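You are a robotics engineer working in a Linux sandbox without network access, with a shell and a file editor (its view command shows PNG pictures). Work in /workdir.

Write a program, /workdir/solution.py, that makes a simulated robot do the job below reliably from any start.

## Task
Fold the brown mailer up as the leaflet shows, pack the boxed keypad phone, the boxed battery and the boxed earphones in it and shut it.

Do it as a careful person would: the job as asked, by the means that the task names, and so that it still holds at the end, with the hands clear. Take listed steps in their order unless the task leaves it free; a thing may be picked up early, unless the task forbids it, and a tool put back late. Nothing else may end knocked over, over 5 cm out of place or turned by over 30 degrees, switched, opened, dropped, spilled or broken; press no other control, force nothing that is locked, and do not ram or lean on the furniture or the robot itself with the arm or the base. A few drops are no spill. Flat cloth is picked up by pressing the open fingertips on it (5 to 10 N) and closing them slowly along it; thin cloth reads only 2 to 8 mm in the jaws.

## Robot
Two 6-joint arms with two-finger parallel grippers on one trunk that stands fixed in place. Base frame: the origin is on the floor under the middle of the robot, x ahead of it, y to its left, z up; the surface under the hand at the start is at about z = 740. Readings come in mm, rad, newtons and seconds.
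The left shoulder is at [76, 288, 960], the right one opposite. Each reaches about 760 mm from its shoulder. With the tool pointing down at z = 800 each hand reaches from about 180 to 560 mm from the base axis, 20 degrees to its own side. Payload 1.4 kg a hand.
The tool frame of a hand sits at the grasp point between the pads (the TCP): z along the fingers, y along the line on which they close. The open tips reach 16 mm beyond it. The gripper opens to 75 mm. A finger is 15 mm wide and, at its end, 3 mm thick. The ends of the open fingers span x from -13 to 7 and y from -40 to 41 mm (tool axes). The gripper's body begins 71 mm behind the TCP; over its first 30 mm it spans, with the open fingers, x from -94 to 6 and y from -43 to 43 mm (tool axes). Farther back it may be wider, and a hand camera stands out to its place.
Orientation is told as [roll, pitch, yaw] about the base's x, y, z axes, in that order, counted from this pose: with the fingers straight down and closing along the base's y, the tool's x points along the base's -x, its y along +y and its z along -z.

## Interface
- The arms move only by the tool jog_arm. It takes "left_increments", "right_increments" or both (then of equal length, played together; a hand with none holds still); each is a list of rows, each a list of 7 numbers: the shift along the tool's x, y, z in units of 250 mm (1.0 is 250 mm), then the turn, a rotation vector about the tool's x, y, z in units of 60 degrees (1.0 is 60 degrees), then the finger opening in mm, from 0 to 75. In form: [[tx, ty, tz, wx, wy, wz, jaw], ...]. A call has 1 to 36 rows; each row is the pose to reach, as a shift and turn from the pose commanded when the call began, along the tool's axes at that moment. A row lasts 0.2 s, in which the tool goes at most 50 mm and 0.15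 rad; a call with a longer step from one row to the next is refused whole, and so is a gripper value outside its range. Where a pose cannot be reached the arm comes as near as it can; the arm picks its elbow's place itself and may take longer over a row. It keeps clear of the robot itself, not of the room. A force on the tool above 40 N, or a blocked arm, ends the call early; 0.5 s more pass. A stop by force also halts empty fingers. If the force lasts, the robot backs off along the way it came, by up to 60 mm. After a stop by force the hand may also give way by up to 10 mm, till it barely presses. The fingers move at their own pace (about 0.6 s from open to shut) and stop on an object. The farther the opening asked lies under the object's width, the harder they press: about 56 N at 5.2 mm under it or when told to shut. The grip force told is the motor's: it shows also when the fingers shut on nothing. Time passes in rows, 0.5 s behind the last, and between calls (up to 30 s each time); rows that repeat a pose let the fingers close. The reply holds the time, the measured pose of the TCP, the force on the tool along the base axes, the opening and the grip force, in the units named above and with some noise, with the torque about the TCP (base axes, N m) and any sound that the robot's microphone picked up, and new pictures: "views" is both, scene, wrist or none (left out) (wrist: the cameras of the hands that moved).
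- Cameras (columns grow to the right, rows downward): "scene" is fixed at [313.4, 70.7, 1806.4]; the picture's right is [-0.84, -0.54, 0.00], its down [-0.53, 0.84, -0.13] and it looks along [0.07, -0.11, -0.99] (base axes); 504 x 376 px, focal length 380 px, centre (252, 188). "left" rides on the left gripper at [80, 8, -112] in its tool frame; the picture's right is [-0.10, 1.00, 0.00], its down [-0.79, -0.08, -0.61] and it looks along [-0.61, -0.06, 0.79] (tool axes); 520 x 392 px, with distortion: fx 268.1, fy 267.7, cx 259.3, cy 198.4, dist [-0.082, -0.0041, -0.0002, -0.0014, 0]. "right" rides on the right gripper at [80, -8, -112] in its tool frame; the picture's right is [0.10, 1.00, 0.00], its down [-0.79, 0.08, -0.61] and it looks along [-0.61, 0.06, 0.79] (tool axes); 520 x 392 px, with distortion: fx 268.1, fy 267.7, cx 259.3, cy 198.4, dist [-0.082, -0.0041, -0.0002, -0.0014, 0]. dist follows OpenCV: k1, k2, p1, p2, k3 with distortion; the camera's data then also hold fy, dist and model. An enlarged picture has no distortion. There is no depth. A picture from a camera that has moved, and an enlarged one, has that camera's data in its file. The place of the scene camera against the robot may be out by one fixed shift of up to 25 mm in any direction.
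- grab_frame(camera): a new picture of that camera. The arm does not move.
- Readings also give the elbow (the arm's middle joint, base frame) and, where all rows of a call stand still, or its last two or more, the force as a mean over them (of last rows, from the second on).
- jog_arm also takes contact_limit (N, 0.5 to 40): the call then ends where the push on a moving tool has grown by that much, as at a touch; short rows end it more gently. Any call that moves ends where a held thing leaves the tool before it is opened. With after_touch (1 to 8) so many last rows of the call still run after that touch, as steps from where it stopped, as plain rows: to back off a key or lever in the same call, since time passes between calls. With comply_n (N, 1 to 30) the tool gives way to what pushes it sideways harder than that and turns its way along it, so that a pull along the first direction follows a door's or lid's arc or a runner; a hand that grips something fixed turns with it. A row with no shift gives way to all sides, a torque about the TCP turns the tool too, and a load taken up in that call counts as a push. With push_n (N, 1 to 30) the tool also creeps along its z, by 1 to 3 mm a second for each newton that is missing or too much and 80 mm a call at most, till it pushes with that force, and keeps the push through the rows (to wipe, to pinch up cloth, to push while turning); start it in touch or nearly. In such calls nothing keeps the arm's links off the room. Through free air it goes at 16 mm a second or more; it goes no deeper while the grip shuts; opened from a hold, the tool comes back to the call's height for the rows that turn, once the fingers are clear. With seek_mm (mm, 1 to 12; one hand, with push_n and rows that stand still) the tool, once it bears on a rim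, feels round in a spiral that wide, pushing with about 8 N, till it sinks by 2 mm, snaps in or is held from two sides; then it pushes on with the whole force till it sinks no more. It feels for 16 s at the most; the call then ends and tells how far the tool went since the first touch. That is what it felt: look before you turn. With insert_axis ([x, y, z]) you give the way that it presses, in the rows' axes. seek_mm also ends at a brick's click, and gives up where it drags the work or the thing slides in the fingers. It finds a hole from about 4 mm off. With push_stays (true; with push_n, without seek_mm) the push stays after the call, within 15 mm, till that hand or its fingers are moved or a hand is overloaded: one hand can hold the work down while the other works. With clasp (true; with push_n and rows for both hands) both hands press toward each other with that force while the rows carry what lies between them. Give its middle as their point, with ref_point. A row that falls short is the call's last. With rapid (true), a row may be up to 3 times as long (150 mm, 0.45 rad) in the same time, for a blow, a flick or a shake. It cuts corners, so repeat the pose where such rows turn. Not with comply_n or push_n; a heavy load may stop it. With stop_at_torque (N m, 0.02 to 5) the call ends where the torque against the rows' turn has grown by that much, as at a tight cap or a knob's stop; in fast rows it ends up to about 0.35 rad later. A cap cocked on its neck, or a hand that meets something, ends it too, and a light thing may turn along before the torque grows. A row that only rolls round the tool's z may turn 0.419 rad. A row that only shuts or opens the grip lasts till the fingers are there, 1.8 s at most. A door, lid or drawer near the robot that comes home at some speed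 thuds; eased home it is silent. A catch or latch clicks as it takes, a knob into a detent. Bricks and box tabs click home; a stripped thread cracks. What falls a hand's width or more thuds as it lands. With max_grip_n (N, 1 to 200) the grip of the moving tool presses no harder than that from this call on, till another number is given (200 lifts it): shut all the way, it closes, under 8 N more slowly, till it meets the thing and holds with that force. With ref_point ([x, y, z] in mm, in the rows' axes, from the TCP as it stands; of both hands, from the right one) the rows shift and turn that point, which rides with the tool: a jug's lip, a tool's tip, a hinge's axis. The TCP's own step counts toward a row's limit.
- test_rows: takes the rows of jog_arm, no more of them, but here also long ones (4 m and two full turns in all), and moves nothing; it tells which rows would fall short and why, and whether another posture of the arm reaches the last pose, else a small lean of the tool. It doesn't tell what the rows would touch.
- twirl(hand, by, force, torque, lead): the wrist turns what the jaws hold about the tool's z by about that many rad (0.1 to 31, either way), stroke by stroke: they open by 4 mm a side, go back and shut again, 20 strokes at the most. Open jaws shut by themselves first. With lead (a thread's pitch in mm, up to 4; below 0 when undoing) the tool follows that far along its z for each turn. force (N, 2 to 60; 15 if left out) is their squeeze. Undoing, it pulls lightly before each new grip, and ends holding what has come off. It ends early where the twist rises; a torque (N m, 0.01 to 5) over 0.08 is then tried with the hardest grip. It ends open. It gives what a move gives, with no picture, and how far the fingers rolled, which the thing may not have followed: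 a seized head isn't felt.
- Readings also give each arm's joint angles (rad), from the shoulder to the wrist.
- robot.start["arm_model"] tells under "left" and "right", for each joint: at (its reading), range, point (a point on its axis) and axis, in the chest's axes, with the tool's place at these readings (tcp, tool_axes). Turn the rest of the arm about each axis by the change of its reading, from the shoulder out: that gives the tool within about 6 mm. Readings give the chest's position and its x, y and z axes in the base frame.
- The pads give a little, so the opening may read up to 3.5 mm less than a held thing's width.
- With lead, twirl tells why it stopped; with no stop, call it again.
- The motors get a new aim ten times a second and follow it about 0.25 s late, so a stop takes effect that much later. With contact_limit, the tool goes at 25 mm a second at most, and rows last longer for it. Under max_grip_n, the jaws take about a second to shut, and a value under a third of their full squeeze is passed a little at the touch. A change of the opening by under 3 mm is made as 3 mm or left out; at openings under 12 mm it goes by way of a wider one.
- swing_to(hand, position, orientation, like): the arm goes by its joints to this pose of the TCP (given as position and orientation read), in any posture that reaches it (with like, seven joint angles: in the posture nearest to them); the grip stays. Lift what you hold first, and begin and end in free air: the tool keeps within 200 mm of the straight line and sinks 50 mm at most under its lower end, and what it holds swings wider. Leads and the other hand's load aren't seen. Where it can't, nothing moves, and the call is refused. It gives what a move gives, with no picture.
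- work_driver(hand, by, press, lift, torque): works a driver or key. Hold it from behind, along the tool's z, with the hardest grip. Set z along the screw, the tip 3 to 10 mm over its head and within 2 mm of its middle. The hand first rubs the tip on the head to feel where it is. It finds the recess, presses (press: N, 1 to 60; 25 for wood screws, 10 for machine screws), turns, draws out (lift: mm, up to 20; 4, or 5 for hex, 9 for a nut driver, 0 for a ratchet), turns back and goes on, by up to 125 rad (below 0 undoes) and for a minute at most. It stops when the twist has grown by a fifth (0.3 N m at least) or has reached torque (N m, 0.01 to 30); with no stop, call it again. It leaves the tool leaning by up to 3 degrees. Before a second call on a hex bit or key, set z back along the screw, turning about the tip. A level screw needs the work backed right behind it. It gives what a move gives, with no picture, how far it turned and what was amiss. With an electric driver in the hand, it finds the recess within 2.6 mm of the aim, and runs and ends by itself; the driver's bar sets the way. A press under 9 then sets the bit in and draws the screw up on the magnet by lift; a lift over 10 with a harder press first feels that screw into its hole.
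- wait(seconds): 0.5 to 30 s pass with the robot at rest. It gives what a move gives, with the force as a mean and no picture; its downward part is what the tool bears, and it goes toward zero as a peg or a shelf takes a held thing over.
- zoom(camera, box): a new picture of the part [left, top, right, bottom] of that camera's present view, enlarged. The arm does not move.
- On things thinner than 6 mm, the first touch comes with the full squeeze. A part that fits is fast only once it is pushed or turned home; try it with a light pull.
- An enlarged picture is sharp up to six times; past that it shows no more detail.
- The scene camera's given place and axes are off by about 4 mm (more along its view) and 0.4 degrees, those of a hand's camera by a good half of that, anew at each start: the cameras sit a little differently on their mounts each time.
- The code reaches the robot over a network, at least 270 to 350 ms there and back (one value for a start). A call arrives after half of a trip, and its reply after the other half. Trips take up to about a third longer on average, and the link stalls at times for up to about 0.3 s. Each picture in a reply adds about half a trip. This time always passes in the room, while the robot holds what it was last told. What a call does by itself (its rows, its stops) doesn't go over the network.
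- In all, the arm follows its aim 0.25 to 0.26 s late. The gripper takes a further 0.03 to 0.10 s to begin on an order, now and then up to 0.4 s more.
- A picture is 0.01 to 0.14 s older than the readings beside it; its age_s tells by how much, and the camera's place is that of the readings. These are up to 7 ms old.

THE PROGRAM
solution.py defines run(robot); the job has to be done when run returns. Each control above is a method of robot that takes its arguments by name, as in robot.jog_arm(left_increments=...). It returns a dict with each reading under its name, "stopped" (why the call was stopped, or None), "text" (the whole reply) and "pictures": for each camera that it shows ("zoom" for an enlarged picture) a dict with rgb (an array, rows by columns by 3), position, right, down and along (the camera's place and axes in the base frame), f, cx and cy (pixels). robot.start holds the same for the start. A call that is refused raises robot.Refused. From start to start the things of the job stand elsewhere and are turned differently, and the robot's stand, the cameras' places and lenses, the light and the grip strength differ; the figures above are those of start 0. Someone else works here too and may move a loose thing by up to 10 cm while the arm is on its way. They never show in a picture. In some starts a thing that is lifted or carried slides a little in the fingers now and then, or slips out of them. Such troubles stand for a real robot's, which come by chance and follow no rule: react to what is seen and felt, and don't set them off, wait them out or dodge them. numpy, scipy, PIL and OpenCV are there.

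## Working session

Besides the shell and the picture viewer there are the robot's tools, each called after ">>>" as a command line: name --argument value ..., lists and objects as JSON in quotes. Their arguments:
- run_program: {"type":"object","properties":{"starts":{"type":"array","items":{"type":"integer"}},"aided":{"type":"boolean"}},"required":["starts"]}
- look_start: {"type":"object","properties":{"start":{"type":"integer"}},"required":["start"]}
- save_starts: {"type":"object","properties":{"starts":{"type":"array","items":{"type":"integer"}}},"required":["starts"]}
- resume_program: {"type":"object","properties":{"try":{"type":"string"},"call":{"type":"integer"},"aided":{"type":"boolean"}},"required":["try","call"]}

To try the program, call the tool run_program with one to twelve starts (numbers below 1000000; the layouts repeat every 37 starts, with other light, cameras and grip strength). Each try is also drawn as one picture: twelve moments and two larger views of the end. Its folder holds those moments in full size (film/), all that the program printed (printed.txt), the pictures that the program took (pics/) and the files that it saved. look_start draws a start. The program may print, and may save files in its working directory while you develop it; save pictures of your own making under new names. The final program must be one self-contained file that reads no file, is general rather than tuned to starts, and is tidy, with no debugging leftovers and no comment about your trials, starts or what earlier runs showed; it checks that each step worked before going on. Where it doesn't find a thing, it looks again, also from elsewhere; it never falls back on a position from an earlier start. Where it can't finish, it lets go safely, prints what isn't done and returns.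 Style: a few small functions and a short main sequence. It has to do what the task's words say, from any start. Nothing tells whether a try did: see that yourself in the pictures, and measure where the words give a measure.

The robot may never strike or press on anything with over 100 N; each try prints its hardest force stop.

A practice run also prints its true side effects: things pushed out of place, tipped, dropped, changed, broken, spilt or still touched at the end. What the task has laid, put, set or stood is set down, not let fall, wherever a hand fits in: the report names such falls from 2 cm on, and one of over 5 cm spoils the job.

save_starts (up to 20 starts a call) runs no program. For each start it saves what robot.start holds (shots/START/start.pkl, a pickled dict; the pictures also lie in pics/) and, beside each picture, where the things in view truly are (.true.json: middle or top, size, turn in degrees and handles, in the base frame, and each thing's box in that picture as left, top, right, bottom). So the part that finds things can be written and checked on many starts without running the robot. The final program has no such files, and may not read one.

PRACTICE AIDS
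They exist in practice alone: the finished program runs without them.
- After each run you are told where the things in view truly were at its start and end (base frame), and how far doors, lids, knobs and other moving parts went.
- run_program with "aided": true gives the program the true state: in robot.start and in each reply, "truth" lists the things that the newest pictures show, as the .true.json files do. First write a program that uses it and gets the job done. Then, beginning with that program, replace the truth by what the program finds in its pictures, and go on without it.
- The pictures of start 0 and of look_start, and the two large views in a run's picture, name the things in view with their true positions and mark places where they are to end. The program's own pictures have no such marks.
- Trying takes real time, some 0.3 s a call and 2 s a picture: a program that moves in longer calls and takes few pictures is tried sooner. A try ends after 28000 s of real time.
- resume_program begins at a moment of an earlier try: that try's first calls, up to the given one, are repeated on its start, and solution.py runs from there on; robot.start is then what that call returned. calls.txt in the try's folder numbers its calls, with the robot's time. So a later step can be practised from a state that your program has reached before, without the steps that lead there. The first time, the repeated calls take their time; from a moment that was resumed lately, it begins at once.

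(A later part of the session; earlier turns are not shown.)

>>> run_program --starts '[90,102,200,201,202,203,204,205,206,207,208,210]' --aided true

```text
start 90: the program ran to its end; ended at 1268 s after 670 calls; force stops 0; side effects: none; picture: runs/071_start90/film.png
truly, at the start (base frame, mm): brown mailer middle [372.0, 76.0, 741.0], turned -68.0 degrees; boxed keypad phone middle [452.0, 376.0, 749.0], turned -105.0 degrees; brown mailer inside top [376.0, 78.0, 743.0], turned -68.0 degrees; boxed battery middle [343.0, -290.0, 748.0], turned -64.0 degrees; boxed earphones middle [459.0, -213.0, 748.0], turned 16.0 degrees; brown mailer left outer wall middle [324.0, 197.0, 741.0], turned to -0.0 degrees (shut 90.0, open 0.0); brown mailer left wall top middle [311.0, 230.0, 741.0], turned to 0.0 degrees (shut 90.0, open 0.0); brown mailer left back ear middle [410.0, 222.0, 741.0], turned to 0.0 degrees (shut 90.0, open 0.0); brown mailer left inner wall middle [298.0, 261.0, 741.0], turned to 0.0 degrees (shut 90.0, open 0.0); brown mailer left front ear middle [245.0, 156.0, 741.0], turned to -0.0 degrees (shut 90.0, open 0.0); brown mailer back wall middle [457.0, 110.0, 741.0], turned to -0.0 degrees (shut 90.0, open 0.0); brown mailer front wall middle [289.0, 43.0, 741.0], turned to 0.0 degrees (shut 90.0, open 0.0); brown mailer left lid wing middle [499.0, 246.0, 741.0], turned to 0.0 degrees (shut 90.0, open 0.0); brown mailer right front ear middle [335.0, -69.0, 741.0], turned to -0.0 degrees (shut 90.0, open 0.0); brown mailer lid middle [539.0, 143.0, 741.0], turned to -0.0 degrees (shut 90.0, open 0.0); brown mailer right inner wall middle [446.0, -108.0, 741.0], turned to 0.0 degrees (shut 90.0, open 0.0)
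truly, at the end (base frame, mm): brown mailer middle [402.0, 7.0, 741.0], turned -90.0 degrees; boxed keypad phone middle [413.0, 11.0, 752.0], turned 89.0 degrees; brown mailer inside top [406.0, 7.0, 743.0], turned -90.0 degrees; boxed battery middle [394.0, 42.0, 770.0], turned 1.0 degrees; boxed earphones middle [397.0, -25.0, 770.0], turned 1.0 degrees; brown mailer left wall top middle [403.0, 102.0, 805.0], turned to 86.4 degrees (shut 90.0, open 0.0); brown mailer right wall top middle [402.0, -88.0, 804.0], turned to 91.8 degrees (shut 90.0, open 0.0); brown mailer left outer wall middle [403.0, 105.0, 773.0], turned to 89.6 degrees (shut 90.0, open 0.0); brown mailer right outer wall middle [402.0, -92.0, 773.0], turned to 89.6 degrees (shut 90.0, open 0.0); brown mailer left inner wall middle [403.0, 98.0, 774.0], turned to 92.9 degrees (shut 90.0, open 0.0); brown mailer left lid wing middle [404.0, 93.0, 779.0], turned to 91.1 degrees (shut 90.0, open 0.0); brown mailer left front ear middle [370.0, 102.0, 772.0], turned to 89.5 degrees (shut 90.0, open 0.0); brown mailer right lid wing middle [403.0, -80.0, 779.0], turned to 89.0 degrees (shut 90.0, open 0.0); brown mailer right inner wall middle [402.0, -84.0, 773.0], turned to 87.5 degrees (shut 90.0, open 0.0); brown mailer left back ear middle [435.0, 102.0, 771.0], turned to 89.5 degrees (shut 90.0, open 0.0); brown mailer right front ear middle [369.0, -88.0, 772.0], turned to 89.5 degrees (shut 90.0, open 0.0)
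truly, parts that move: brown mailer left outer wall turns from 90 (shut) to 0 (open) degrees: -0 at the start, -5.2 to 90.4 on the way, 89.6 at the end; brown mailer left wall top turns from 90 (shut) to 0 (open) degrees: 0 at the start, -0.1 to 99 on the way, 86.4 at the end; brown mailer left back ear turns from 90 (shut) to 0 (open) degrees: 0 at the start, -37.4 to 158.4 on the way, 89.5 at the end; brown mailer left inner wall turns from 90 (shut) to 0 (open) degrees: 0 at the start, 0 to 111 on the way, 92.9 at the end; brown mailer left front ear turns from 90 (shut) to 0 (open) degrees: -0 at the start, -71.2 to 154.4 on the way, 89.5 at the end; brown mailer back wall turns from 90 (shut) to 0 (open) degrees: -0 at the start, -0 to 151.2 on the way, 91 at the end; brown mailer front wall turns from 90 (shut) to 0 (open) degrees: 0 at the start, 0 to 159 on the way, 89.3 at the end; brown mailer left lid wing turns from 90 (shut) to 0 (open) degrees: 0 at the start, 0 to 163.2 on the way, 91.1 at the end
DONE

start 102: the program ran to its end; ended at 1345 s after 678 calls; force stops 0; side effects: none; picture: runs/071_start102/film.png
truly, at the start (base frame, mm): brown mailer middle [398.0, 51.0, 741.0], turned -19.0 degrees; boxed keypad phone middle [482.0, 450.0, 749.0], turned -29.0 degrees; brown mailer inside top [399.0, 55.0, 743.0], turned -19.0 degrees; boxed battery middle [350.0, -181.0, 748.0], turned 91.0 degrees; boxed earphones middle [423.0, -315.0, 748.0], turned 9.0 degrees; brown mailer left back ear middle [312.0, 175.0, 741.0], turned to 0.0 degrees (shut 90.0, open 0.0); brown mailer left lid wing middle [352.0, 257.0, 741.0], turned to 0.0 degrees (shut 90.0, open 0.0); brown mailer back wall middle [427.0, 137.0,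 741.0], turned to -0.0 degrees (shut 90.0, open 0.0); brown mailer lid middle [456.0, 221.0, 741.0], turned to -0.0 degrees (shut 90.0, open 0.0); brown mailer left outer wall middle [275.0, 93.0, 741.0], turned to -0.0 degrees (shut 90.0, open 0.0); brown mailer left wall top middle [242.0, 104.0, 741.0], turned to -0.0 degrees (shut 90.0, open 0.0); brown mailer left inner wall middle [209.0, 115.0, 741.0], turned to -0.0 degrees (shut 90.0, open 0.0); brown mailer tuck flap middle [483.0, 301.0, 741.0], turned to -0.0 degrees (shut 90.0, open 0.0); brown mailer left front ear middle [254.0, 6.0, 741.0], turned to -0.0 degrees (shut 90.0, open 0.0); brown mailer right back ear middle [541.0, 96.0, 741.0], turned to 0.0 degrees (shut 90.0, open 0.0); brown mailer right lid wing middle [560.0, 186.0, 741.0], turned to 0.0 degrees (shut 90.0, open 0.0)
truly, at the end (base frame, mm): brown mailer middle [412.0, 27.0, 741.0], turned -90.0 degrees; boxed keypad phone middle [423.0, 33.0, 752.0], turned -91.0 degrees; brown mailer inside top [416.0, 27.0, 743.0], turned -90.0 degrees; boxed battery middle [406.0, 58.0, 770.0], turned 2.0 degrees; boxed earphones middle [411.0, -6.0, 770.0], turned -1.0 degrees; brown mailer left wall top middle [413.0, 122.0, 804.0], turned to 90.9 degrees (shut 90.0, open 0.0); brown mailer right wall top middle [412.0, -68.0, 805.0], turned to 85.4 degrees (shut 90.0, open 0.0); brown mailer left outer wall middle [413.0, 125.0, 773.0], turned to 89.6 degrees (shut 90.0, open 0.0); brown mailer right outer wall middle [412.0, -72.0, 773.0], turned to 89.6 degrees (shut 90.0, open 0.0); brown mailer left lid wing middle [413.0, 114.0, 779.0], turned to 89.0 degrees (shut 90.0, open 0.0); brown mailer left front ear middle [380.0, 122.0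, 772.0], turned to 89.5 degrees (shut 90.0, open 0.0); brown mailer left inner wall middle [413.0, 118.0, 773.0], turned to 88.5 degrees (shut 90.0, open 0.0); brown mailer right inner wall middle [412.0, -65.0, 774.0], turned to 94.0 degrees (shut 90.0, open 0.0); brown mailer right lid wing middle [412.0, -58.0, 779.0], turned to 95.2 degrees (shut 90.0, open 0.0); brown mailer left back ear middle [445.0, 122.0, 771.0], turned to 89.5 degrees (shut 90.0, open 0.0); brown mailer right front ear middle [379.0, -68.0, 772.0], turned to 89.5 degrees (shut 90.0, open 0.0)
truly, parts that move: brown mailer left back ear turns from 90 (shut) to 0 (open) degrees: 0 at the start, -32.9 to 158.1 on the way, 89.5 at the end; brown mailer left lid wing turns from 90 (shut) to 0 (open) degrees: 0 at the start, 0 to 160.6 on the way, 89 at the end; brown mailer back wall turns from 90 (shut) to 0 (open) degrees: -0 at the start, -0 to 149.9 on the way, 91.2 at the end; brown mailer lid turns from 90 (shut) to 0 (open) degrees: -0 at the start, -6.3 to 91.1 on the way, 91.1 at the end; brown mailer left outer wall turns from 90 (shut) to 0 (open) degrees: -0 at the start, -8 to 90.4 on the way, 89.6 at the end; brown mailer left wall top turns from 90 (shut) to 0 (open) degrees: -0 at the start, -0.1 to 98.5 on the way, 90.9 at the end; brown mailer left inner wall turns from 90 (shut) to 0 (open) degrees: -0 at the start, -0 to 110.8 on the way, 88.5 at the end; brown mailer tuck flap turns from 90 (shut) to 0 (open) degrees: -0 at the start, -0 to 138.8 on the way, 88.5 at the end
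DONE

start 200: the program ran to its end; ended at 1458 s after 726 calls; force stops 1, the hardest at 40 N; side effects: none; picture: runs/071_start200/film.png
truly, at the start (base frame, mm): brown mailer middle [433.0, -40.0, 741.0], turned 125.0 degrees; boxed keypad phone middle [298.0, 322.0, 749.0], turned -100.0 degrees; brown mailer inside top [430.0, -43.0, 743.0], turned 125.0 degrees; boxed battery middle [301.0, -325.0, 748.0], turned 114.0 degrees; boxed earphones middle [445.0, -323.0, 748.0], turned 171.0 degrees; brown mailer left lid wing middle [349.0, -234.0, 741.0], turned to 0.0 degrees (shut 90.0, open 0.0); brown mailer lid middle [286.0, -144.0, 741.0], turned to -0.0 degrees (shut 90.0, open 0.0); brown mailer left back ear middle [430.0, -191.0, 741.0], turned to 0.0 degrees (shut 90.0, open 0.0); brown mailer back wall middle [359.0, -92.0, 741.0], turned to -0.0 degrees (shut 90.0, open 0.0); brown mailer tuck flap middle [217.0, -193.0, 741.0], turned to -0.0 degrees (shut 90.0, open 0.0); brown mailer right back ear middle [290.0, 7.0, 741.0], turned to 0.0 degrees (shut 90.0, open 0.0); brown mailer right inner wall middle [318.0, 123.0, 741.0], turned to 0.0 degrees (shut 90.0, open 0.0); brown mailer right wall top middle [338.0, 95.0, 741.0], turned to 0.0 degrees (shut 90.0, open 0.0); brown mailer right outer wall middle [358.0, 66.0, 741.0], turned to -0.0 degrees (shut 90.0, open 0.0); brown mailer left outer wall middle [508.0, -146.0, 741.0], turned to -0.0 degrees (shut 90.0, open 0.0); brown mailer right lid wing middle [222.0, -54.0, 741.0], turned to 0.0 degrees (shut 90.0, open 0.0)
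truly, at the end (base frame, mm): brown mailer middle [391.0, -1.0, 741.0], turned -92.0 degrees; boxed keypad phone middle [401.0, 1.0, 752.0], turned 87.0 degrees; brown mailer inside top [395.0, -1.0, 743.0], turned -92.0 degrees; boxed battery middle [389.0, 27.0, 770.0], turned 179.0 degrees; boxed earphones middle [390.0, -37.0, 770.0], turned 180.0 degrees; brown mailer left wall top middle [395.0, 94.0, 804.0], turned to 92.3 degrees (shut 90.0, open 0.0); brown mailer right wall top middle [388.0, -96.0, 804.0], turned to 93.0 degrees (shut 90.0, open 0.0); brown mailer left outer wall middle [395.0, 98.0, 773.0], turned to 89.6 degrees (shut 90.0, open 0.0); brown mailer left lid wing middle [395.0, 87.0, 779.0], turned to 89.0 degrees (shut 90.0, open 0.0); brown mailer left front ear middle [361.0, 95.0, 772.0], turned to 89.5 degrees (shut 90.0, open 0.0); brown mailer left inner wall middle [394.0, 91.0, 773.0], turned to 87.1 degrees (shut 90.0, open 0.0); brown mailer right outer wall middle [388.0, -99.0, 773.0], turned to 89.6 degrees (shut 90.0, open 0.0); brown mailer left back ear middle [427.0, 93.0, 771.0], turned to 89.5 degrees (shut 90.0, open 0.0); brown mailer right lid wing middle [389.0, -87.0, 779.0], turned to 91.5 degrees (shut 90.0, open 0.0); brown mailer right inner wall middle [388.0, -92.0, 773.0], turned to 86.3 degrees (shut 90.0, open 0.0); brown mailer right back ear middle [420.0, -97.0, 771.0], turned to 89.5 degrees (shut 90.0, open 0.0)
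truly, parts that move: brown mailer left lid wing turns from 90 (shut) to 0 (open) degrees: 0 at the start, 0 to 170.2 on the way, 89 at the end; brown mailer lid turns from 90 (shut) to 0 (open) degrees: -0 at the start, -9.8 to 91.1 on the way, 91 at the end; brown mailer left back ear turns from 90 (shut) to 0 (open) degrees: 0 at the start, -42.1 to 157.9 on the way, 89.5 at the end; brown mailer back wall turns from 90 (shut) to 0 (open) degrees: -0 at the start, -0.1 to 152.5 on the way, 91.2 at the end; brown mailer tuck flap turns from 90 (shut) to 0 (open) degrees: -0 at the start, -1.2 to 139.7 on the way, 88.5 at the end; brown mailer right back ear turns from 90 (shut) to 0 (open) degrees: 0 at the start, -42 to 160.4 on the way, 89.5 at the end; brown mailer right inner wall turns from 90 (shut) to 0 (open) degrees: 0 at the start, -1.6 to 102 on the way, 86.3 at the end; brown mailer right wall top turns from 90 (shut) to 0 (open) degrees: 0 at the start, -0.5 to 99.3 on the way, 93 at the end
Trouble: an arm met something unforeseen
DONE

start 201: the program ran to its end; ended at 1322 s after 666 calls; force stops 1, the hardest at 40 N; side effects: none; picture: runs/071_start201/film.png
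truly, at the start (base frame, mm): brown mailer middle [372.0, 77.0, 741.0], turned -68.0 degrees; boxed keypad phone middle [452.0, 376.0, 749.0], turned -105.0 degrees; brown mailer inside top [376.0, 78.0, 743.0], turned -68.0 degrees; boxed battery middle [343.0, -290.0, 748.0], turned -64.0 degrees; boxed earphones middle [459.0, -213.0, 748.0], turned 16.0 degrees; brown mailer right front ear middle [335.0, -69.0, 741.0], turned to -0.0 degrees (shut 90.0, open 0.0); brown mailer left outer wall middle [324.0, 197.0, 741.0], turned to -0.0 degrees (shut 90.0, open 0.0); brown mailer left front ear middle [244.0, 156.0, 741.0], turned to -0.0 degrees (shut 90.0, open 0.0); brown mailer left wall top middle [311.0, 230.0, 741.0], turned to 0.0 degrees (shut 90.0, open 0.0); brown mailer front wall middle [289.0, 43.0, 741.0], turned to 0.0 degrees (shut 90.0, open 0.0); brown mailer right outer wall middle [421.0, -44.0, 741.0], turned to -0.0 degrees (shut 90.0, open 0.0); brown mailer right wall top middle [434.0, -76.0, 741.0], turned to 0.0 degrees (shut 90.0, open 0.0); brown mailer left inner wall middle [298.0, 261.0, 741.0], turned to 0.0 degrees (shut 90.0, open 0.0); brown mailer right inner wall middle [447.0, -108.0, 741.0], turned to 0.0 degrees (shut 90.0, open 0.0); brown mailer left back ear middle [410.0, 222.0, 741.0], turned to 0.0 degrees (shut 90.0, open 0.0); brown mailer back wall middle [457.0, 110.0, 741.0], turned to -0.0 degrees (shut 90.0, open 0.0)
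truly, at the end (base frame, mm): brown mailer middle [406.0, -1.0, 741.0], turned -91.0 degrees; boxed keypad phone middle [418.0, -2.0, 752.0], turned 89.0 degrees; brown mailer inside top [410.0, -1.0, 743.0], turned -91.0 degrees; boxed battery middle [405.0, 30.0, 770.0], turned -1.0 degrees; boxed earphones middle [403.0, -34.0, 770.0], turned -1.0 degrees; brown mailer left wall top middle [408.0, 94.0, 804.0], turned to 92.1 degrees (shut 90.0, open 0.0); brown mailer right wall top middle [405.0, -96.0, 804.0], turned to 91.7 degrees (shut 90.0, open 0.0); brown mailer left outer wall middle [408.0, 98.0, 773.0], turned to 89.6 degrees (shut 90.0, open 0.0); brown mailer right outer wall middle [405.0, -99.0, 773.0], turned to 89.6 degrees (shut 90.0, open 0.0); brown mailer left lid wing middle [408.0, 86.0, 779.0], turned to 89.7 degrees (shut 90.0, open 0.0); brown mailer left inner wall middle [408.0, 91.0, 773.0], turned to 87.3 degrees (shut 90.0, open 0.0); brown mailer right lid wing middle [406.0, -88.0, 779.0], turned to 89.0 degrees (shut 90.0, open 0.0); brown mailer right inner wall middle [405.0, -92.0, 773.0], turned to 87.6 degrees (shut 90.0, open 0.0); brown mailer lid middle [407.0, -1.0, 802.0], turned to 91.1 degrees (shut 90.0, open 0.0); brown mailer tuck flap middle [350.0, 0.0, 772.0], turned to 88.5 degrees (shut 90.0, open 0.0); brown mailer front wall middle [347.0, 0.0, 773.0], turned to 89.2 degrees (shut 90.0, open 0.0)
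truly, parts that move: brown mailer right front ear turns from 90 (shut) to 0 (open) degrees: -0 at the start, -71.1 to 154.9 on the way, 89.5 at the end; brown mailer left outer wall turns from 90 (shut) to 0 (open) degrees: -0 at the start, -5.5 to 90.4 on the way, 89.6 at the end; brown mailer left front ear turns from 90 (shut) to 0 (open) degrees: -0 at the start, -71.1 to 154.4 on the way, 89.5 at the end; brown mailer left wall top turns from 90 (shut) to 0 (open) degrees: 0 at the start, -0.2 to 98.3 on the way, 92.1 at the end; brown mailer front wall turns from 90 (shut) to 0 (open) degrees: 0 at the start, 0 to 159 on the way, 89.2 at the end; brown mailer right outer wall turns from 90 (shut) to 0 (open) degrees: -0 at the start, -0 to 90.4 on the way, 89.6 at the end; brown mailer right wall top turns from 90 (shut) to 0 (open) degrees: 0 at the start, -0.3 to 99.3 on the way, 91.7 at the end; brown mailer left inner wall turns from 90 (shut) to 0 (open) degrees: 0 at the start, 0 to 111 on the way, 87.3 at the end
Trouble: an arm met something unforeseen
DONE

start 202: the program ran to its end; ended at 1281 s after 664 calls; force stops 0; side effects: none; picture: runs/071_start202/film.png
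truly, at the start (base frame, mm): brown mailer middle [415.0, -141.0, 741.0], turned -74.0 degrees; boxed keypad phone middle [332.0, 307.0, 749.0], turned 115.0 degrees; brown mailer inside top [419.0, -140.0, 743.0], turned -74.0 degrees; boxed battery middle [231.0, -201.0, 748.0], turned -85.0 degrees; boxed earphones middle [311.0, -433.0, 748.0], turned -157.0 degrees; brown mailer right front ear middle [363.0, -282.0, 741.0], turned to -0.0 degrees (shut 90.0, open 0.0); brown mailer left front ear middle [295.0, -50.0, 741.0], turned to -0.0 degrees (shut 90.0, open 0.0); brown mailer left inner wall middle [359.0, 50.0, 741.0], turned to 0.0 degrees (shut 90.0, open 0.0); brown mailer left wall top middle [369.0, 17.0, 741.0], turned to 0.0 degrees (shut 90.0, open 0.0); brown mailer left outer wall middle [378.0, -16.0, 741.0], turned to -0.0 degrees (shut 90.0, open 0.0); brown mailer right wall top middle [461.0, -299.0, 741.0], turned to 0.0 degrees (shut 90.0, open 0.0); brown mailer right outer wall middle [451.0, -266.0, 741.0], turned to -0.0 degrees (shut 90.0, open 0.0); brown mailer right inner wall middle [470.0, -332.0, 741.0], turned to 0.0 degrees (shut 90.0, open 0.0); brown mailer front wall middle [328.0, -166.0, 741.0], turned to 0.0 degrees (shut 90.0, open 0.0); brown mailer left back ear middle [466.0, 0.0, 741.0], turned to 0.0 degrees (shut 90.0, open 0.0); brown mailer right back ear middle [534.0, -232.0, 741.0], turned to 0.0 degrees (shut 90.0, open 0.0)
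truly, at the end (base frame, mm): brown mailer middle [394.0, -18.0, 741.0], turned -90.0 degrees; boxed keypad phone middle [405.0, -14.0, 752.0], turned -90.0 degrees; brown mailer inside top [398.0, -18.0, 743.0], turned -90.0 degrees; boxed battery middle [390.0, 13.0, 770.0], turned -177.0 degrees; boxed earphones middle [393.0, -50.0, 770.0], turned -179.0 degrees; brown mailer left wall top middle [394.0, 78.0, 804.0], turned to 91.9 degrees (shut 90.0, open 0.0); brown mailer right wall top middle [395.0, -113.0, 805.0], turned to 87.1 degrees (shut 90.0, open 0.0); brown mailer left outer wall middle [394.0, 81.0, 773.0], turned to 89.6 degrees (shut 90.0, open 0.0); brown mailer left lid wing middle [394.0, 70.0, 779.0], turned to 89.0 degrees (shut 90.0, open 0.0); brown mailer left inner wall middle [394.0, 74.0, 773.0], turned to 87.5 degrees (shut 90.0, open 0.0); brown mailer right outer wall middle [395.0, -116.0, 773.0], turned to 89.6 degrees (shut 90.0, open 0.0); brown mailer left front ear middle [361.0, 77.0, 772.0], turned to 89.5 degrees (shut 90.0, open 0.0); brown mailer left back ear middle [426.0, 78.0, 771.0], turned to 89.5 degrees (shut 90.0, open 0.0); brown mailer right inner wall middle [395.0, -109.0, 774.0], turned to 92.2 degrees (shut 90.0, open 0.0); brown mailer right front ear middle [362.0, -113.0, 772.0], turned to 89.5 degrees (shut 90.0, open 0.0); brown mailer right lid wing middle [395.0, -102.0, 779.0], turned to 95.2 degrees (shut 90.0, open 0.0)
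truly, parts that move: brown mailer right front ear turns from 90 (shut) to 0 (open) degrees: -0 at the start, -69.7 to 153.9 on the way, 89.5 at the end; brown mailer left front ear turns from 90 (shut) to 0 (open) degrees: -0 at the start, -69.7 to 154.4 on the way, 89.5 at the end; brown mailer left inner wall turns from 90 (shut) to 0 (open) degrees: 0 at the start, 0 to 109.8 on the way, 87.5 at the end; brown mailer left wall top turns from 90 (shut) to 0 (open) degrees: 0 at the start, -0.1 to 99.4 on the way, 91.9 at the end; brown mailer left outer wall turns from 90 (shut) to 0 (open) degrees: -0 at the start, -6.2 to 90.4 on the way, 89.6 at the end; brown mailer right wall top turns from 90 (shut) to 0 (open) degrees: 0 at the start, -0.3 to 99.5 on the way, 87.1 at the end; brown mailer right outer wall turns from 90 (shut) to 0 (open) degrees: -0 at the start, -0.4 to 90.4 on the way, 89.6 at the end; brown mailer right inner wall turns from 90 (shut) to 0 (open) degrees: 0 at the start, 0 to 111.8 on the way, 92.2 at the end
DONE

start 203: the program ran to its end; ended at 1322 s after 655 calls; force stops 0; side effects: none; picture: runs/071_start203/film.png
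truly, at the start (base frame, mm): brown mailer middle [473.0, 28.0, 741.0], turned -119.0 degrees; boxed keypad phone middle [435.0, 355.0, 749.0], turned -84.0 degrees; brown mailer inside top [476.0, 26.0, 743.0], turned -119.0 degrees; boxed battery middle [427.0, -272.0, 748.0], turned 80.0 degrees; boxed earphones middle [652.0, -356.0, 748.0], turned -152.0 degrees; brown mailer right inner wall middle [375.0, -145.0, 741.0], turned to 0.0 degrees (shut 90.0, open 0.0); brown mailer right wall top middle [391.0, -116.0, 741.0], turned to 0.0 degrees (shut 90.0, open 0.0); brown mailer front wall middle [394.0, 72.0, 741.0], turned to 0.0 degrees (shut 90.0, open 0.0); brown mailer right outer wall middle [409.0, -85.0, 741.0], turned to -0.0 degrees (shut 90.0, open 0.0); brown mailer right front ear middle [335.0, -34.0, 741.0], turned to -0.0 degrees (shut 90.0, open 0.0); brown mailer right back ear middle [491.0, -121.0, 741.0], turned to 0.0 degrees (shut 90.0, open 0.0); brown mailer left front ear middle [454.0, 177.0, 741.0], turned to -0.0 degrees (shut 90.0, open 0.0); brown mailer right lid wing middle [575.0, -157.0, 741.0], turned to 0.0 degrees (shut 90.0, open 0.0); brown mailer left outer wall middle [536.0, 141.0, 741.0], turned to -0.0 degrees (shut 90.0, open 0.0); brown mailer left wall top middle [554.0, 171.0, 741.0], turned to 0.0 degrees (shut 90.0, open 0.0); brown mailer back wall middle [551.0, -17.0, 741.0], turned to -0.0 degrees (shut 90.0, open 0.0)
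truly, at the end (base frame, mm): brown mailer middle [406.0, 8.0, 741.0], turned -88.0 degrees; boxed keypad phone middle [417.0, 9.0, 752.0], turned 91.0 degrees; brown mailer inside top [410.0, 8.0, 743.0], turned -88.0 degrees; boxed battery middle [403.0, 34.0, 770.0], turned 3.0 degrees; boxed earphones middle [405.0, -30.0, 770.0], turned -177.0 degrees; brown mailer left wall top middle [402.0, 103.0, 804.0], turned to 91.7 degrees (shut 90.0, open 0.0); brown mailer right wall top middle [409.0, -87.0, 805.0], turned to 89.2 degrees (shut 90.0, open 0.0); brown mailer left outer wall middle [402.0, 107.0, 773.0], turned to 89.6 degrees (shut 90.0, open 0.0); brown mailer right outer wall middle [410.0, -90.0, 773.0], turned to 89.6 degrees (shut 90.0, open 0.0); brown mailer left lid wing middle [403.0, 96.0, 779.0], turned to 89.0 degrees (shut 90.0, open 0.0); brown mailer left front ear middle [369.0, 102.0, 772.0], turned to 89.5 degrees (shut 90.0, open 0.0); brown mailer left inner wall middle [403.0, 99.0, 773.0], turned to 87.7 degrees (shut 90.0, open 0.0); brown mailer right lid wing middle [410.0, -79.0, 779.0], turned to 89.1 degrees (shut 90.0, open 0.0); brown mailer right inner wall middle [409.0, -83.0, 774.0], turned to 90.2 degrees (shut 90.0, open 0.0); brown mailer right front ear middle [376.0, -88.0, 772.0], turned to 89.5 degrees (shut 90.0, open 0.0); brown mailer left back ear middle [435.0, 104.0, 771.0], turned to 89.5 degrees (shut 90.0, open 0.0)
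truly, parts that move: brown mailer right inner wall turns from 90 (shut) to 0 (open) degrees: 0 at the start, 0 to 111.4 on the way, 90.2 at the end; brown mailer right wall top turns from 90 (shut) to 0 (open) degrees: 0 at the start, -0.4 to 99.3 on the way, 89.2 at the end; brown mailer front wall turns from 90 (shut) to 0 (open) degrees: 0 at the start, 0 to 160 on the way, 89.2 at the end; brown mailer right outer wall turns from 90 (shut) to 0 (open) degrees: -0 at the start, -0.2 to 90.4 on the way, 89.6 at the end; brown mailer right front ear turns from 90 (shut) to 0 (open) degrees: -0 at the start, -74.4 to 154.7 on the way, 89.5 at the end; brown mailer right back ear turns from 90 (shut) to 0 (open) degrees: 0 at the start, -34.6 to 158.9 on the way, 89.5 at the end; brown mailer left front ear turns from 90 (shut) to 0 (open) degrees: -0 at the start, -74.4 to 154.5 on the way, 89.5 at the end; brown mailer right lid wing turns from 90 (shut) to 0 (open) degrees: 0 at the start, 0 to 163.8 on the way, 89.1 at the end
DONE

start 204: the program ran to its end; ended at 1439 s after 743 calls; force stops 2, the hardest at 40 N; side effects: none; picture: runs/071_start204/film.png
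truly, at the start (base frame, mm): brown mailer middle [501.0, 51.0, 741.0], turned -153.0 degrees; boxed keypad phone middle [518.0, 394.0, 749.0], turned 165.0 degrees; brown mailer inside top [503.0, 48.0, 743.0], turned -153.0 degrees; boxed battery middle [544.0, -319.0, 748.0], turned 125.0 degrees; boxed earphones middle [699.0, -279.0, 748.0], turned -90.0 degrees; brown mailer front wall middle [460.0, 132.0, 741.0], turned to 0.0 degrees (shut 90.0, open 0.0); brown mailer right front ear middle [352.0, 76.0, 741.0], turned to -0.0 degrees (shut 90.0, open 0.0); brown mailer right inner wall middle [323.0, -39.0, 741.0], turned to -0.0 degrees (shut 90.0, open 0.0); brown mailer right wall top middle [354.0, -24.0, 741.0], turned to -0.0 degrees (shut 90.0, open 0.0); brown mailer right back ear middle [433.0, -83.0, 741.0], turned to 0.0 degrees (shut 90.0, open 0.0); brown mailer right outer wall middle [385.0, -8.0, 741.0], turned to -0.0 degrees (shut 90.0, open 0.0); brown mailer left front ear middle [568.0, 186.0, 741.0], turned to -0.0 degrees (shut 90.0, open 0.0); brown mailer right lid wing middle [484.0, -159.0, 741.0], turned to 0.0 degrees (shut 90.0, open 0.0); brown mailer left outer wall middle [617.0, 110.0, 741.0], turned to -0.0 degrees (shut 90.0, open 0.0); brown mailer back wall middle [542.0, -30.0, 741.0], turned to -0.0 degrees (shut 90.0, open 0.0); brown mailer left wall top middle [648.0, 126.0, 741.0], turned to 0.0 degrees (shut 90.0, open 0.0)
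truly, at the end (base frame, mm): brown mailer middle [396.0, 0.0, 741.0], turned -93.0 degrees; boxed keypad phone middle [408.0, 6.0, 752.0], turned 86.0 degrees; brown mailer inside top [400.0, 0.0, 743.0], turned -93.0 degrees; boxed battery middle [394.0, 29.0, 770.0], turned 177.0 degrees; boxed earphones middle [390.0, -36.0, 770.0], turned -180.0 degrees; brown mailer right wall top middle [390.0, -95.0, 804.0], turned to 92.6 degrees (shut 90.0, open 0.0); brown mailer left wall top middle [402.0, 95.0, 804.0], turned to 91.6 degrees (shut 90.0, open 0.0); brown mailer right outer wall middle [390.0, -99.0, 773.0], turned to 89.6 degrees (shut 90.0, open 0.0); brown mailer right lid wing middle [391.0, -88.0, 779.0], turned to 89.0 degrees (shut 90.0, open 0.0); brown mailer left outer wall middle [402.0, 98.0, 773.0], turned to 89.6 degrees (shut 90.0, open 0.0); brown mailer right inner wall middle [391.0, -91.0, 773.0], turned to 86.7 degrees (shut 90.0, open 0.0); brown mailer left lid wing middle [402.0, 87.0, 779.0], turned to 89.0 degrees (shut 90.0, open 0.0); brown mailer left inner wall middle [402.0, 91.0, 773.0], turned to 87.7 degrees (shut 90.0, open 0.0); brown mailer lid middle [396.0, 0.0, 802.0], turned to 91.1 degrees (shut 90.0, open 0.0); brown mailer front wall middle [337.0, 3.0, 773.0], turned to 89.2 degrees (shut 90.0, open 0.0); brown mailer tuck flap middle [340.0, 3.0, 772.0], turned to 88.5 degrees (shut 90.0, open 0.0)
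truly, parts that move: brown mailer front wall turns from 90 (shut) to 0 (open) degrees: 0 at the start, -0.2 to 159.9 on the way, 89.2 at the end; brown mailer right front ear turns from 90 (shut) to 0 (open) degrees: -0 at the start, -74.4 to 153.6 on the way, 89.5 at the end; brown mailer right inner wall turns from 90 (shut) to 0 (open) degrees: -0 at the start, -0 to 108.1 on the way, 86.7 at the end; brown mailer right wall top turns from 90 (shut) to 0 (open) degrees: -0 at the start, -0.4 to 99.5 on the way, 92.6 at the end; brown mailer right back ear turns from 90 (shut) to 0 (open) degrees: 0 at the start, -39.5 to 161.7 on the way, 89.5 at the end; brown mailer right outer wall turns from 90 (shut) to 0 (open) degrees: -0 at the start, -0.5 to 90.4 on the way, 89.6 at the end; brown mailer left front ear turns from 90 (shut) to 0 (open) degrees: -0 at the start, -74.4 to 154.1 on the way, 89.5 at the end; brown mailer right lid wing turns from 90 (shut) to 0 (open) degrees: 0 at the start, 0 to 169.7 on the way, 89 at the end
DONE

start 205: the program ran to its end; ended at 1277 s after 667 calls; force stops 0; side effects: none; picture: runs/071_start205/film.png
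truly, at the start (base frame, mm): brown mailer middle [477.0, -56.0, 741.0], turned 9.0 degrees; boxed keypad phone middle [294.0, 328.0, 749.0], turned 110.0 degrees; brown mailer inside top [477.0, -52.0, 743.0], turned 9.0 degrees; boxed battery middle [263.0, -208.0, 748.0], turned -117.0 degrees; boxed earphones middle [384.0, -326.0, 748.0], turned -24.0 degrees; brown mailer left back ear middle [343.0, 13.0, 741.0], turned to 0.0 degrees (shut 90.0, open 0.0); brown mailer left lid wing middle [339.0, 104.0, 741.0], turned to 0.0 degrees (shut 90.0, open 0.0); brown mailer left inner wall middle [281.0, -88.0, 741.0], turned to 0.0 degrees (shut 90.0, open 0.0); brown mailer left wall top middle [315.0, -82.0, 741.0], turned to 0.0 degrees (shut 90.0, open 0.0); brown mailer left outer wall middle [349.0, -77.0, 741.0], turned to -0.0 degrees (shut 90.0, open 0.0); brown mailer lid middle [448.0, 121.0, 741.0], turned to -0.0 degrees (shut 90.0, open 0.0); brown mailer back wall middle [463.0, 34.0, 741.0], turned to -0.0 degrees (shut 90.0, open 0.0); brown mailer left front ear middle [372.0, -163.0, 741.0], turned to -0.0 degrees (shut 90.0, open 0.0); brown mailer tuck flap middle [435.0, 205.0, 741.0], turned to -0.0 degrees (shut 90.0, open 0.0); brown mailer front wall middle [492.0, -145.0, 741.0], turned to 0.0 degrees (shut 90.0, open 0.0); brown mailer right lid wing middle [557.0, 140.0, 741.0], turned to 0.0 degrees (shut 90.0, open 0.0)
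truly, at the end (base frame, mm): brown mailer middle [403.0, 20.0, 741.0], turned -91.0 degrees; boxed keypad phone middle [413.0, 25.0, 752.0], turned 89.0 degrees; brown mailer inside top [407.0, 20.0, 743.0], turned -91.0 degrees; boxed battery middle [400.0, 49.0, 770.0], turned -178.0 degrees; boxed earphones middle [399.0, -17.0, 770.0], turned 1.0 degrees; brown mailer left wall top middle [405.0, 116.0, 804.0], turned to 91.8 degrees (shut 90.0, open 0.0); brown mailer right wall top middle [401.0, -75.0, 804.0], turned to 90.6 degrees (shut 90.0, open 0.0); brown mailer left outer wall middle [405.0, 119.0, 773.0], turned to 89.6 degrees (shut 90.0, open 0.0); brown mailer left lid wing middle [403.0, 108.0, 784.0], turned to 88.9 degrees (shut 90.0, open 0.0); brown mailer left front ear middle [372.0, 116.0, 772.0], turned to 89.5 degrees (shut 90.0, open 0.0); brown mailer left inner wall middle [405.0, 112.0, 773.0], turned to 87.6 degrees (shut 90.0, open 0.0); brown mailer right outer wall middle [401.0, -78.0, 773.0], turned to 89.6 degrees (shut 90.0, open 0.0); brown mailer left back ear middle [437.0, 115.0, 771.0], turned to 89.5 degrees (shut 90.0, open 0.0); brown mailer right lid wing middle [400.0, -65.0, 784.0], turned to 93.2 degrees (shut 90.0, open 0.0); brown mailer right inner wall middle [401.0, -71.0, 773.0], turned to 88.7 degrees (shut 90.0, open 0.0); brown mailer right front ear middle [368.0, -74.0, 772.0], turned to 89.5 degrees (shut 90.0, open 0.0)
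truly, parts that move: brown mailer left back ear turns from 90 (shut) to 0 (open) degrees: 0 at the start, -38 to 160.8 on the way, 89.5 at the end; brown mailer left lid wing turns from 90 (shut) to 0 (open) degrees: 0 at the start, 0 to 171.9 on the way, 88.9 at the end; brown mailer left inner wall turns from 90 (shut) to 0 (open) degrees: 0 at the start, 0 to 109.8 on the way, 87.6 at the end; brown mailer left wall top turns from 90 (shut) to 0 (open) degrees: 0 at the start, -0.1 to 99 on the way, 91.8 at the end; brown mailer left outer wall turns from 90 (shut) to 0 (open) degrees: -0 at the start, -7.9 to 90.4 on the way, 89.6 at the end; brown mailer lid turns from 90 (shut) to 0 (open) degrees: -0 at the start, -4.9 to 91.2 on the way, 85.7 at the end; brown mailer back wall turns from 90 (shut) to 0 (open) degrees: -0 at the start, -0 to 151.3 on the way, 91 at the end; brown mailer left front ear turns from 90 (shut) to 0 (open) degrees: -0 at the start, -70.3 to 153.5 on the way, 89.5 at the end
DONE

start 206: the program ran to its end; ended at 1699 s after 863 calls; force stops 1, the hardest at 40 N; side effects: none; picture: runs/071_start206/film.png
truly, at the start (base frame, mm): brown mailer middle [498.0, 89.0, 741.0], turned 145.0 degrees; boxed keypad phone middle [354.0, 382.0, 749.0], turned 123.0 degrees; brown mailer inside top [495.0, 85.0, 743.0], turned 145.0 degrees; boxed battery middle [586.0, -216.0, 748.0], turned -38.0 degrees; boxed earphones middle [350.0, -328.0, 748.0], turned -29.0 degrees; brown mailer right wall top middle [362.0, 183.0, 741.0], turned to 0.0 degrees (shut 90.0, open 0.0); brown mailer right outer wall middle [391.0, 163.0, 741.0], turned to -0.0 degrees (shut 90.0, open 0.0); brown mailer right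 inner wall middle [334.0, 202.0, 741.0], turned to 0.0 degrees (shut 90.0, open 0.0); brown mailer right front ear middle [449.0, 231.0, 741.0], turned to -0.0 degrees (shut 90.0, open 0.0); brown mailer right back ear middle [347.0, 85.0, 741.0], turned to 0.0 degrees (shut 90.0, open 0.0); brown mailer front wall middle [549.0, 163.0, 741.0], turned to 0.0 degrees (shut 90.0, open 0.0); brown mailer back wall middle [446.0, 14.0, 741.0], turned to -0.0 degrees (shut 90.0, open 0.0); brown mailer tuck flap middle [346.0, -129.0, 741.0], turned to -0.0 degrees (shut 90.0, open 0.0); brown mailer right lid wing middle [304.0, 4.0, 741.0], turned to 0.0 degrees (shut 90.0, open 0.0); brown mailer lid middle [395.0, -59.0, 741.0], turned to -0.0 degrees (shut 90.0, open 0.0); brown mailer left outer wall middle [604.0, 14.0, 741.0], turned to -0.0 degrees (shut 90.0, open 0.0)
truly, at the end (base frame, mm): brown mailer middle [382.0, 26.0, 741.0], turned -93.0 degrees; boxed keypad phone middle [393.0, 33.0, 752.0], turned 86.0 degrees; brown mailer inside top [386.0, 26.0, 743.0], turned -93.0 degrees; boxed battery middle [375.0, 58.0, 770.0], turned -2.0 degrees; boxed earphones middle [377.0, -5.0, 770.0], turned -2.0 degrees; brown mailer left wall top middle [387.0, 122.0, 804.0], turned to 90.9 degrees (shut 90.0, open 0.0); brown mailer right wall top middle [377.0, -69.0, 805.0], turned to 87.8 degrees (shut 90.0, open 0.0); brown mailer left outer wall middle [387.0, 125.0, 773.0], turned to 89.6 degrees (shut 90.0, open 0.0); brown mailer right outer wall middle [377.0, -72.0, 773.0], turned to 89.6 degrees (shut 90.0, open 0.0); brown mailer left front ear middle [354.0, 123.0, 772.0], turned to 89.5 degrees (shut 90.0, open 0.0); brown mailer left lid wing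 middle [387.0, 114.0, 779.0], turned to 89.0 degrees (shut 90.0, open 0.0); brown mailer left inner wall middle [387.0, 118.0, 773.0], turned to 88.5 degrees (shut 90.0, open 0.0); brown mailer right lid wing middle [378.0, -61.0, 779.0], turned to 89.1 degrees (shut 90.0, open 0.0); brown mailer right inner wall middle [378.0, -65.0, 774.0], turned to 91.5 degrees (shut 90.0, open 0.0); brown mailer right front ear middle [344.0, -67.0, 772.0], turned to 89.5 degrees (shut 90.0, open 0.0); brown mailer right back ear middle [409.0, -70.0, 771.0], turned to 89.5 degrees (shut 90.0, open 0.0)
truly, parts that move: brown mailer right wall top turns from 90 (shut) to 0 (open) degrees: 0 at the start, -0.4 to 99.3 on the way, 87.8 at the end; brown mailer right outer wall turns from 90 (shut) to 0 (open) degrees: -0 at the start, -0.6 to 90.4 on the way, 89.6 at the end; brown mailer right inner wall turns from 90 (shut) to 0 (open) degrees: 0 at the start, 0 to 109.1 on the way, 91.5 at the end; brown mailer right front ear turns from 90 (shut) to 0 (open) degrees: -0 at the start, -69.8 to 154.4 on the way, 89.5 at the end; brown mailer right back ear turns from 90 (shut) to 0 (open) degrees: 0 at the start, -42.2 to 161.4 on the way, 89.5 at the end; brown mailer front wall turns from 90 (shut) to 0 (open) degrees: 0 at the start, -0.3 to 158.6 on the way, 89.2 at the end; brown mailer back wall turns from 90 (shut) to 0 (open) degrees: -0 at the start, -0 to 152.7 on the way, 91.2 at the end; brown mailer tuck flap turns from 90 (shut) to 0 (open) degrees: -0 at the start, -0 to 143 on the way, 88.5 at the end
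Trouble: an arm met something unforeseen
DONE

start 207: the program ran to its end; ended at 1400 s after 724 calls; force stops 1, the hardest at 40 N; side effects: none; picture: runs/071_start207/film.png
truly, at the start (base frame, mm): brown mailer middle [397.0, -42.0, 741.0], turned 46.0 degrees; boxed keypad phone middle [347.0, 306.0, 749.0], turned 130.0 degrees; brown mailer inside top [395.0, -39.0, 743.0], turned 46.0 degrees; boxed battery middle [596.0, -214.0, 748.0], turned 29.0 degrees; boxed earphones middle [441.0, -424.0, 748.0], turned -127.0 degrees; brown mailer left inner wall middle [260.0, -186.0, 741.0], turned to 0.0 degrees (shut 90.0, open 0.0); brown mailer left front ear middle [378.0, -191.0, 741.0], turned to -0.0 degrees (shut 90.0, open 0.0); brown mailer left wall top middle [283.0, -161.0, 741.0], turned to 0.0 degrees (shut 90.0, open 0.0); brown mailer lid middle [268.0, 82.0, 741.0], turned to -0.0 degrees (shut 90.0, open 0.0); brown mailer left outer wall middle [307.0, -136.0, 741.0], turned to -0.0 degrees (shut 90.0, open 0.0); brown mailer back wall middle [332.0, 21.0, 741.0], turned to -0.0 degrees (shut 90.0, open 0.0); brown mailer left lid wing middle [191.0, 3.0, 741.0], turned to 0.0 degrees (shut 90.0, open 0.0); brown mailer tuck flap middle [206.0, 141.0, 741.0], turned to -0.0 degrees (shut 90.0, open 0.0); brown mailer left back ear middle [249.0, -68.0, 741.0], turned to 0.0 degrees (shut 90.0, open 0.0); brown mailer right lid wing middle [344.0, 162.0, 741.0], turned to 0.0 degrees (shut 90.0, open 0.0); brown mailer right back ear middle [417.0, 107.0, 741.0], turned to 0.0 degrees (shut 90.0, open 0.0)
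truly, at the end (base frame, mm): brown mailer middle [394.0, -8.0, 741.0], turned -90.0 degrees; boxed keypad phone middle [404.0, 0.0, 752.0], turned 90.0 degrees; brown mailer inside top [398.0, -8.0, 743.0], turned -90.0 degrees; boxed battery middle [386.0, 22.0, 770.0], turned 0.0 degrees; boxed earphones middle [389.0, -41.0, 770.0], turned -180.0 degrees; brown mailer right wall top middle [393.0, -103.0, 805.0], turned to 84.3 degrees (shut 90.0, open 0.0); brown mailer left wall top middle [394.0, 88.0, 805.0], turned to 89.4 degrees (shut 90.0, open 0.0); brown mailer right lid wing middle [390.0, -95.0, 789.0], turned to 88.8 degrees (shut 90.0, open 0.0); brown mailer left lid wing middle [391.0, 80.0, 789.0], turned to 88.8 degrees (shut 90.0, open 0.0); brown mailer right outer wall middle [393.0, -106.0, 773.0], turned to 89.6 degrees (shut 90.0, open 0.0); brown mailer left outer wall middle [394.0, 91.0, 773.0], turned to 89.6 degrees (shut 90.0, open 0.0); brown mailer right inner wall middle [393.0, -99.0, 774.0], turned to 95.0 degrees (shut 90.0, open 0.0); brown mailer left front ear middle [361.0, 88.0, 772.0], turned to 89.5 degrees (shut 90.0, open 0.0); brown mailer left inner wall middle [394.0, 84.0, 774.0], turned to 89.9 degrees (shut 90.0, open 0.0); brown mailer right front ear middle [360.0, -103.0, 772.0], turned to 89.5 degrees (shut 90.0, open 0.0); brown mailer right back ear middle [425.0, -103.0, 771.0], turned to 89.5 degrees (shut 90.0, open 0.0)
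truly, parts that move: brown mailer left inner wall turns from 90 (shut) to 0 (open) degrees: 0 at the start, 0 to 110.5 on the way, 89.9 at the end; brown mailer left front ear turns from 90 (shut) to 0 (open) degrees: -0 at the start, -69.9 to 154.7 on the way, 89.5 at the end; brown mailer left wall top turns from 90 (shut) to 0 (open) degrees: 0 at the start, -0.1 to 95.7 on the way, 89.4 at the end; brown mailer lid turns from 90 (shut) to 0 (open) degrees: -0 at the start, -4.6 to 80.9 on the way, 80.9 at the end; brown mailer left outer wall turns from 90 (shut) to 0 (open) degrees: -0 at the start, -6.1 to 90.4 on the way, 89.6 at the end; brown mailer back wall turns from 90 (shut) to 0 (open) degrees: -0 at the start, -0 to 150.8 on the way, 91.2 at the end; brown mailer left lid wing turns from 90 (shut) to 0 (open) degrees: 0 at the start, 0 to 164.2 on the way, 88.8 at the end; brown mailer tuck flap turns from 90 (shut) to 0 (open) degrees: -0 at the start, -0 to 142.9 on the way, 97.5 at the end
Trouble: an arm met something unforeseen
DONE

start 208: the program ran to its end; ended at 439 s after 204 calls; force stops 0; side effects: none; picture: runs/071_start208/film.png
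truly, at the start (base frame, mm): brown mailer middle [359.0, -262.0, 741.0], turned -81.0 degrees; boxed keypad phone middle [713.0, -169.0, 749.0], turned -18.0 degrees; brown mailer inside top [363.0, -262.0, 743.0], turned -81.0 degrees; boxed battery middle [143.0, -497.0, 748.0], turned -4.0 degrees; boxed earphones middle [306.0, -545.0, 748.0], turned -2.0 degrees; brown mailer right front ear middle [289.0, -396.0, 741.0], turned to -0.0 degrees (shut 90.0, open 0.0); brown mailer right outer wall middle [379.0, -391.0, 741.0], turned to -0.0 degrees (shut 90.0, open 0.0); brown mailer left inner wall middle [329.0, -65.0, 741.0], turned to -0.0 degrees (shut 90.0, open 0.0); brown mailer right wall top middle [384.0, -425.0, 741.0], turned to 0.0 degrees (shut 90.0, open 0.0); brown mailer right inner wall middle [389.0, -459.0, 741.0], turned to 0.0 degrees (shut 90.0, open 0.0); brown mailer left wall top middle [334.0, -99.0, 741.0], turned to -0.0 degrees (shut 90.0, open 0.0); brown mailer left front ear middle [253.0, -156.0, 741.0], turned to -0.0 degrees (shut 90.0, open 0.0); brown mailer left outer wall middle [339.0, -134.0, 741.0], turned to -0.0 degrees (shut 90.0, open 0.0); brown mailer front wall middle [270.0, -276.0, 741.0], turned to 0.0 degrees (shut 90.0, open 0.0); brown mailer right back ear middle [465.0, -369.0, 741.0], turned to 0.0 degrees (shut 90.0, open 0.0); brown mailer left back ear middle [429.0, -129.0, 741.0], turned to 0.0 degrees (shut 90.0, open 0.0)
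truly, at the end (base frame, mm): brown mailer middle [421.0, -119.0, 742.0], turned -69.0 degrees; boxed keypad phone middle [587.0, -435.0, 749.0], turned 46.0 degrees; brown mailer inside top [424.0, -118.0, 743.0], turned -69.0 degrees; boxed battery middle [143.0, -497.0, 748.0], turned -4.0 degrees; boxed earphones middle [306.0, -545.0, 748.0], turned -2.0 degrees; brown mailer right front ear middle [382.0, -265.0, 742.0], turned to 0.7 degrees (shut 90.0, open 0.0); brown mailer front wall middle [337.0, -152.0, 742.0], turned to 1.1 degrees (shut 90.0, open 0.0); brown mailer right outer wall middle [468.0, -240.0, 742.0], turned to -0.0 degrees (shut 90.0, open 0.0); brown mailer right wall top middle [481.0, -273.0, 742.0], turned to 0.1 degrees (shut 90.0, open 0.0); brown mailer right lid wing middle [516.0, -200.0, 863.0], turned to 1.4 degrees (shut 90.0, open 0.0); brown mailer right inner wall middle [493.0, -305.0, 742.0], turned to 0.0 degrees (shut 90.0, open 0.0); brown mailer tuck flap middle [476.0, -97.0, 947.0], turned to -0.0 degrees (shut 90.0, open 0.0); brown mailer right back ear middle [525.0, -208.0, 772.0], turned to -10.6 degrees (shut 90.0, open 0.0); brown mailer lid middle [477.0, -97.0, 862.0], turned to 1.5 degrees (shut 90.0, open 0.0); brown mailer left inner wall middle [348.0, 66.0, 742.0], turned to -0.0 degrees (shut 90.0, open 0.0); brown mailer back wall middle [476.0, -97.0, 773.0], turned to 88.7 degrees (shut 90.0, open 0.0)
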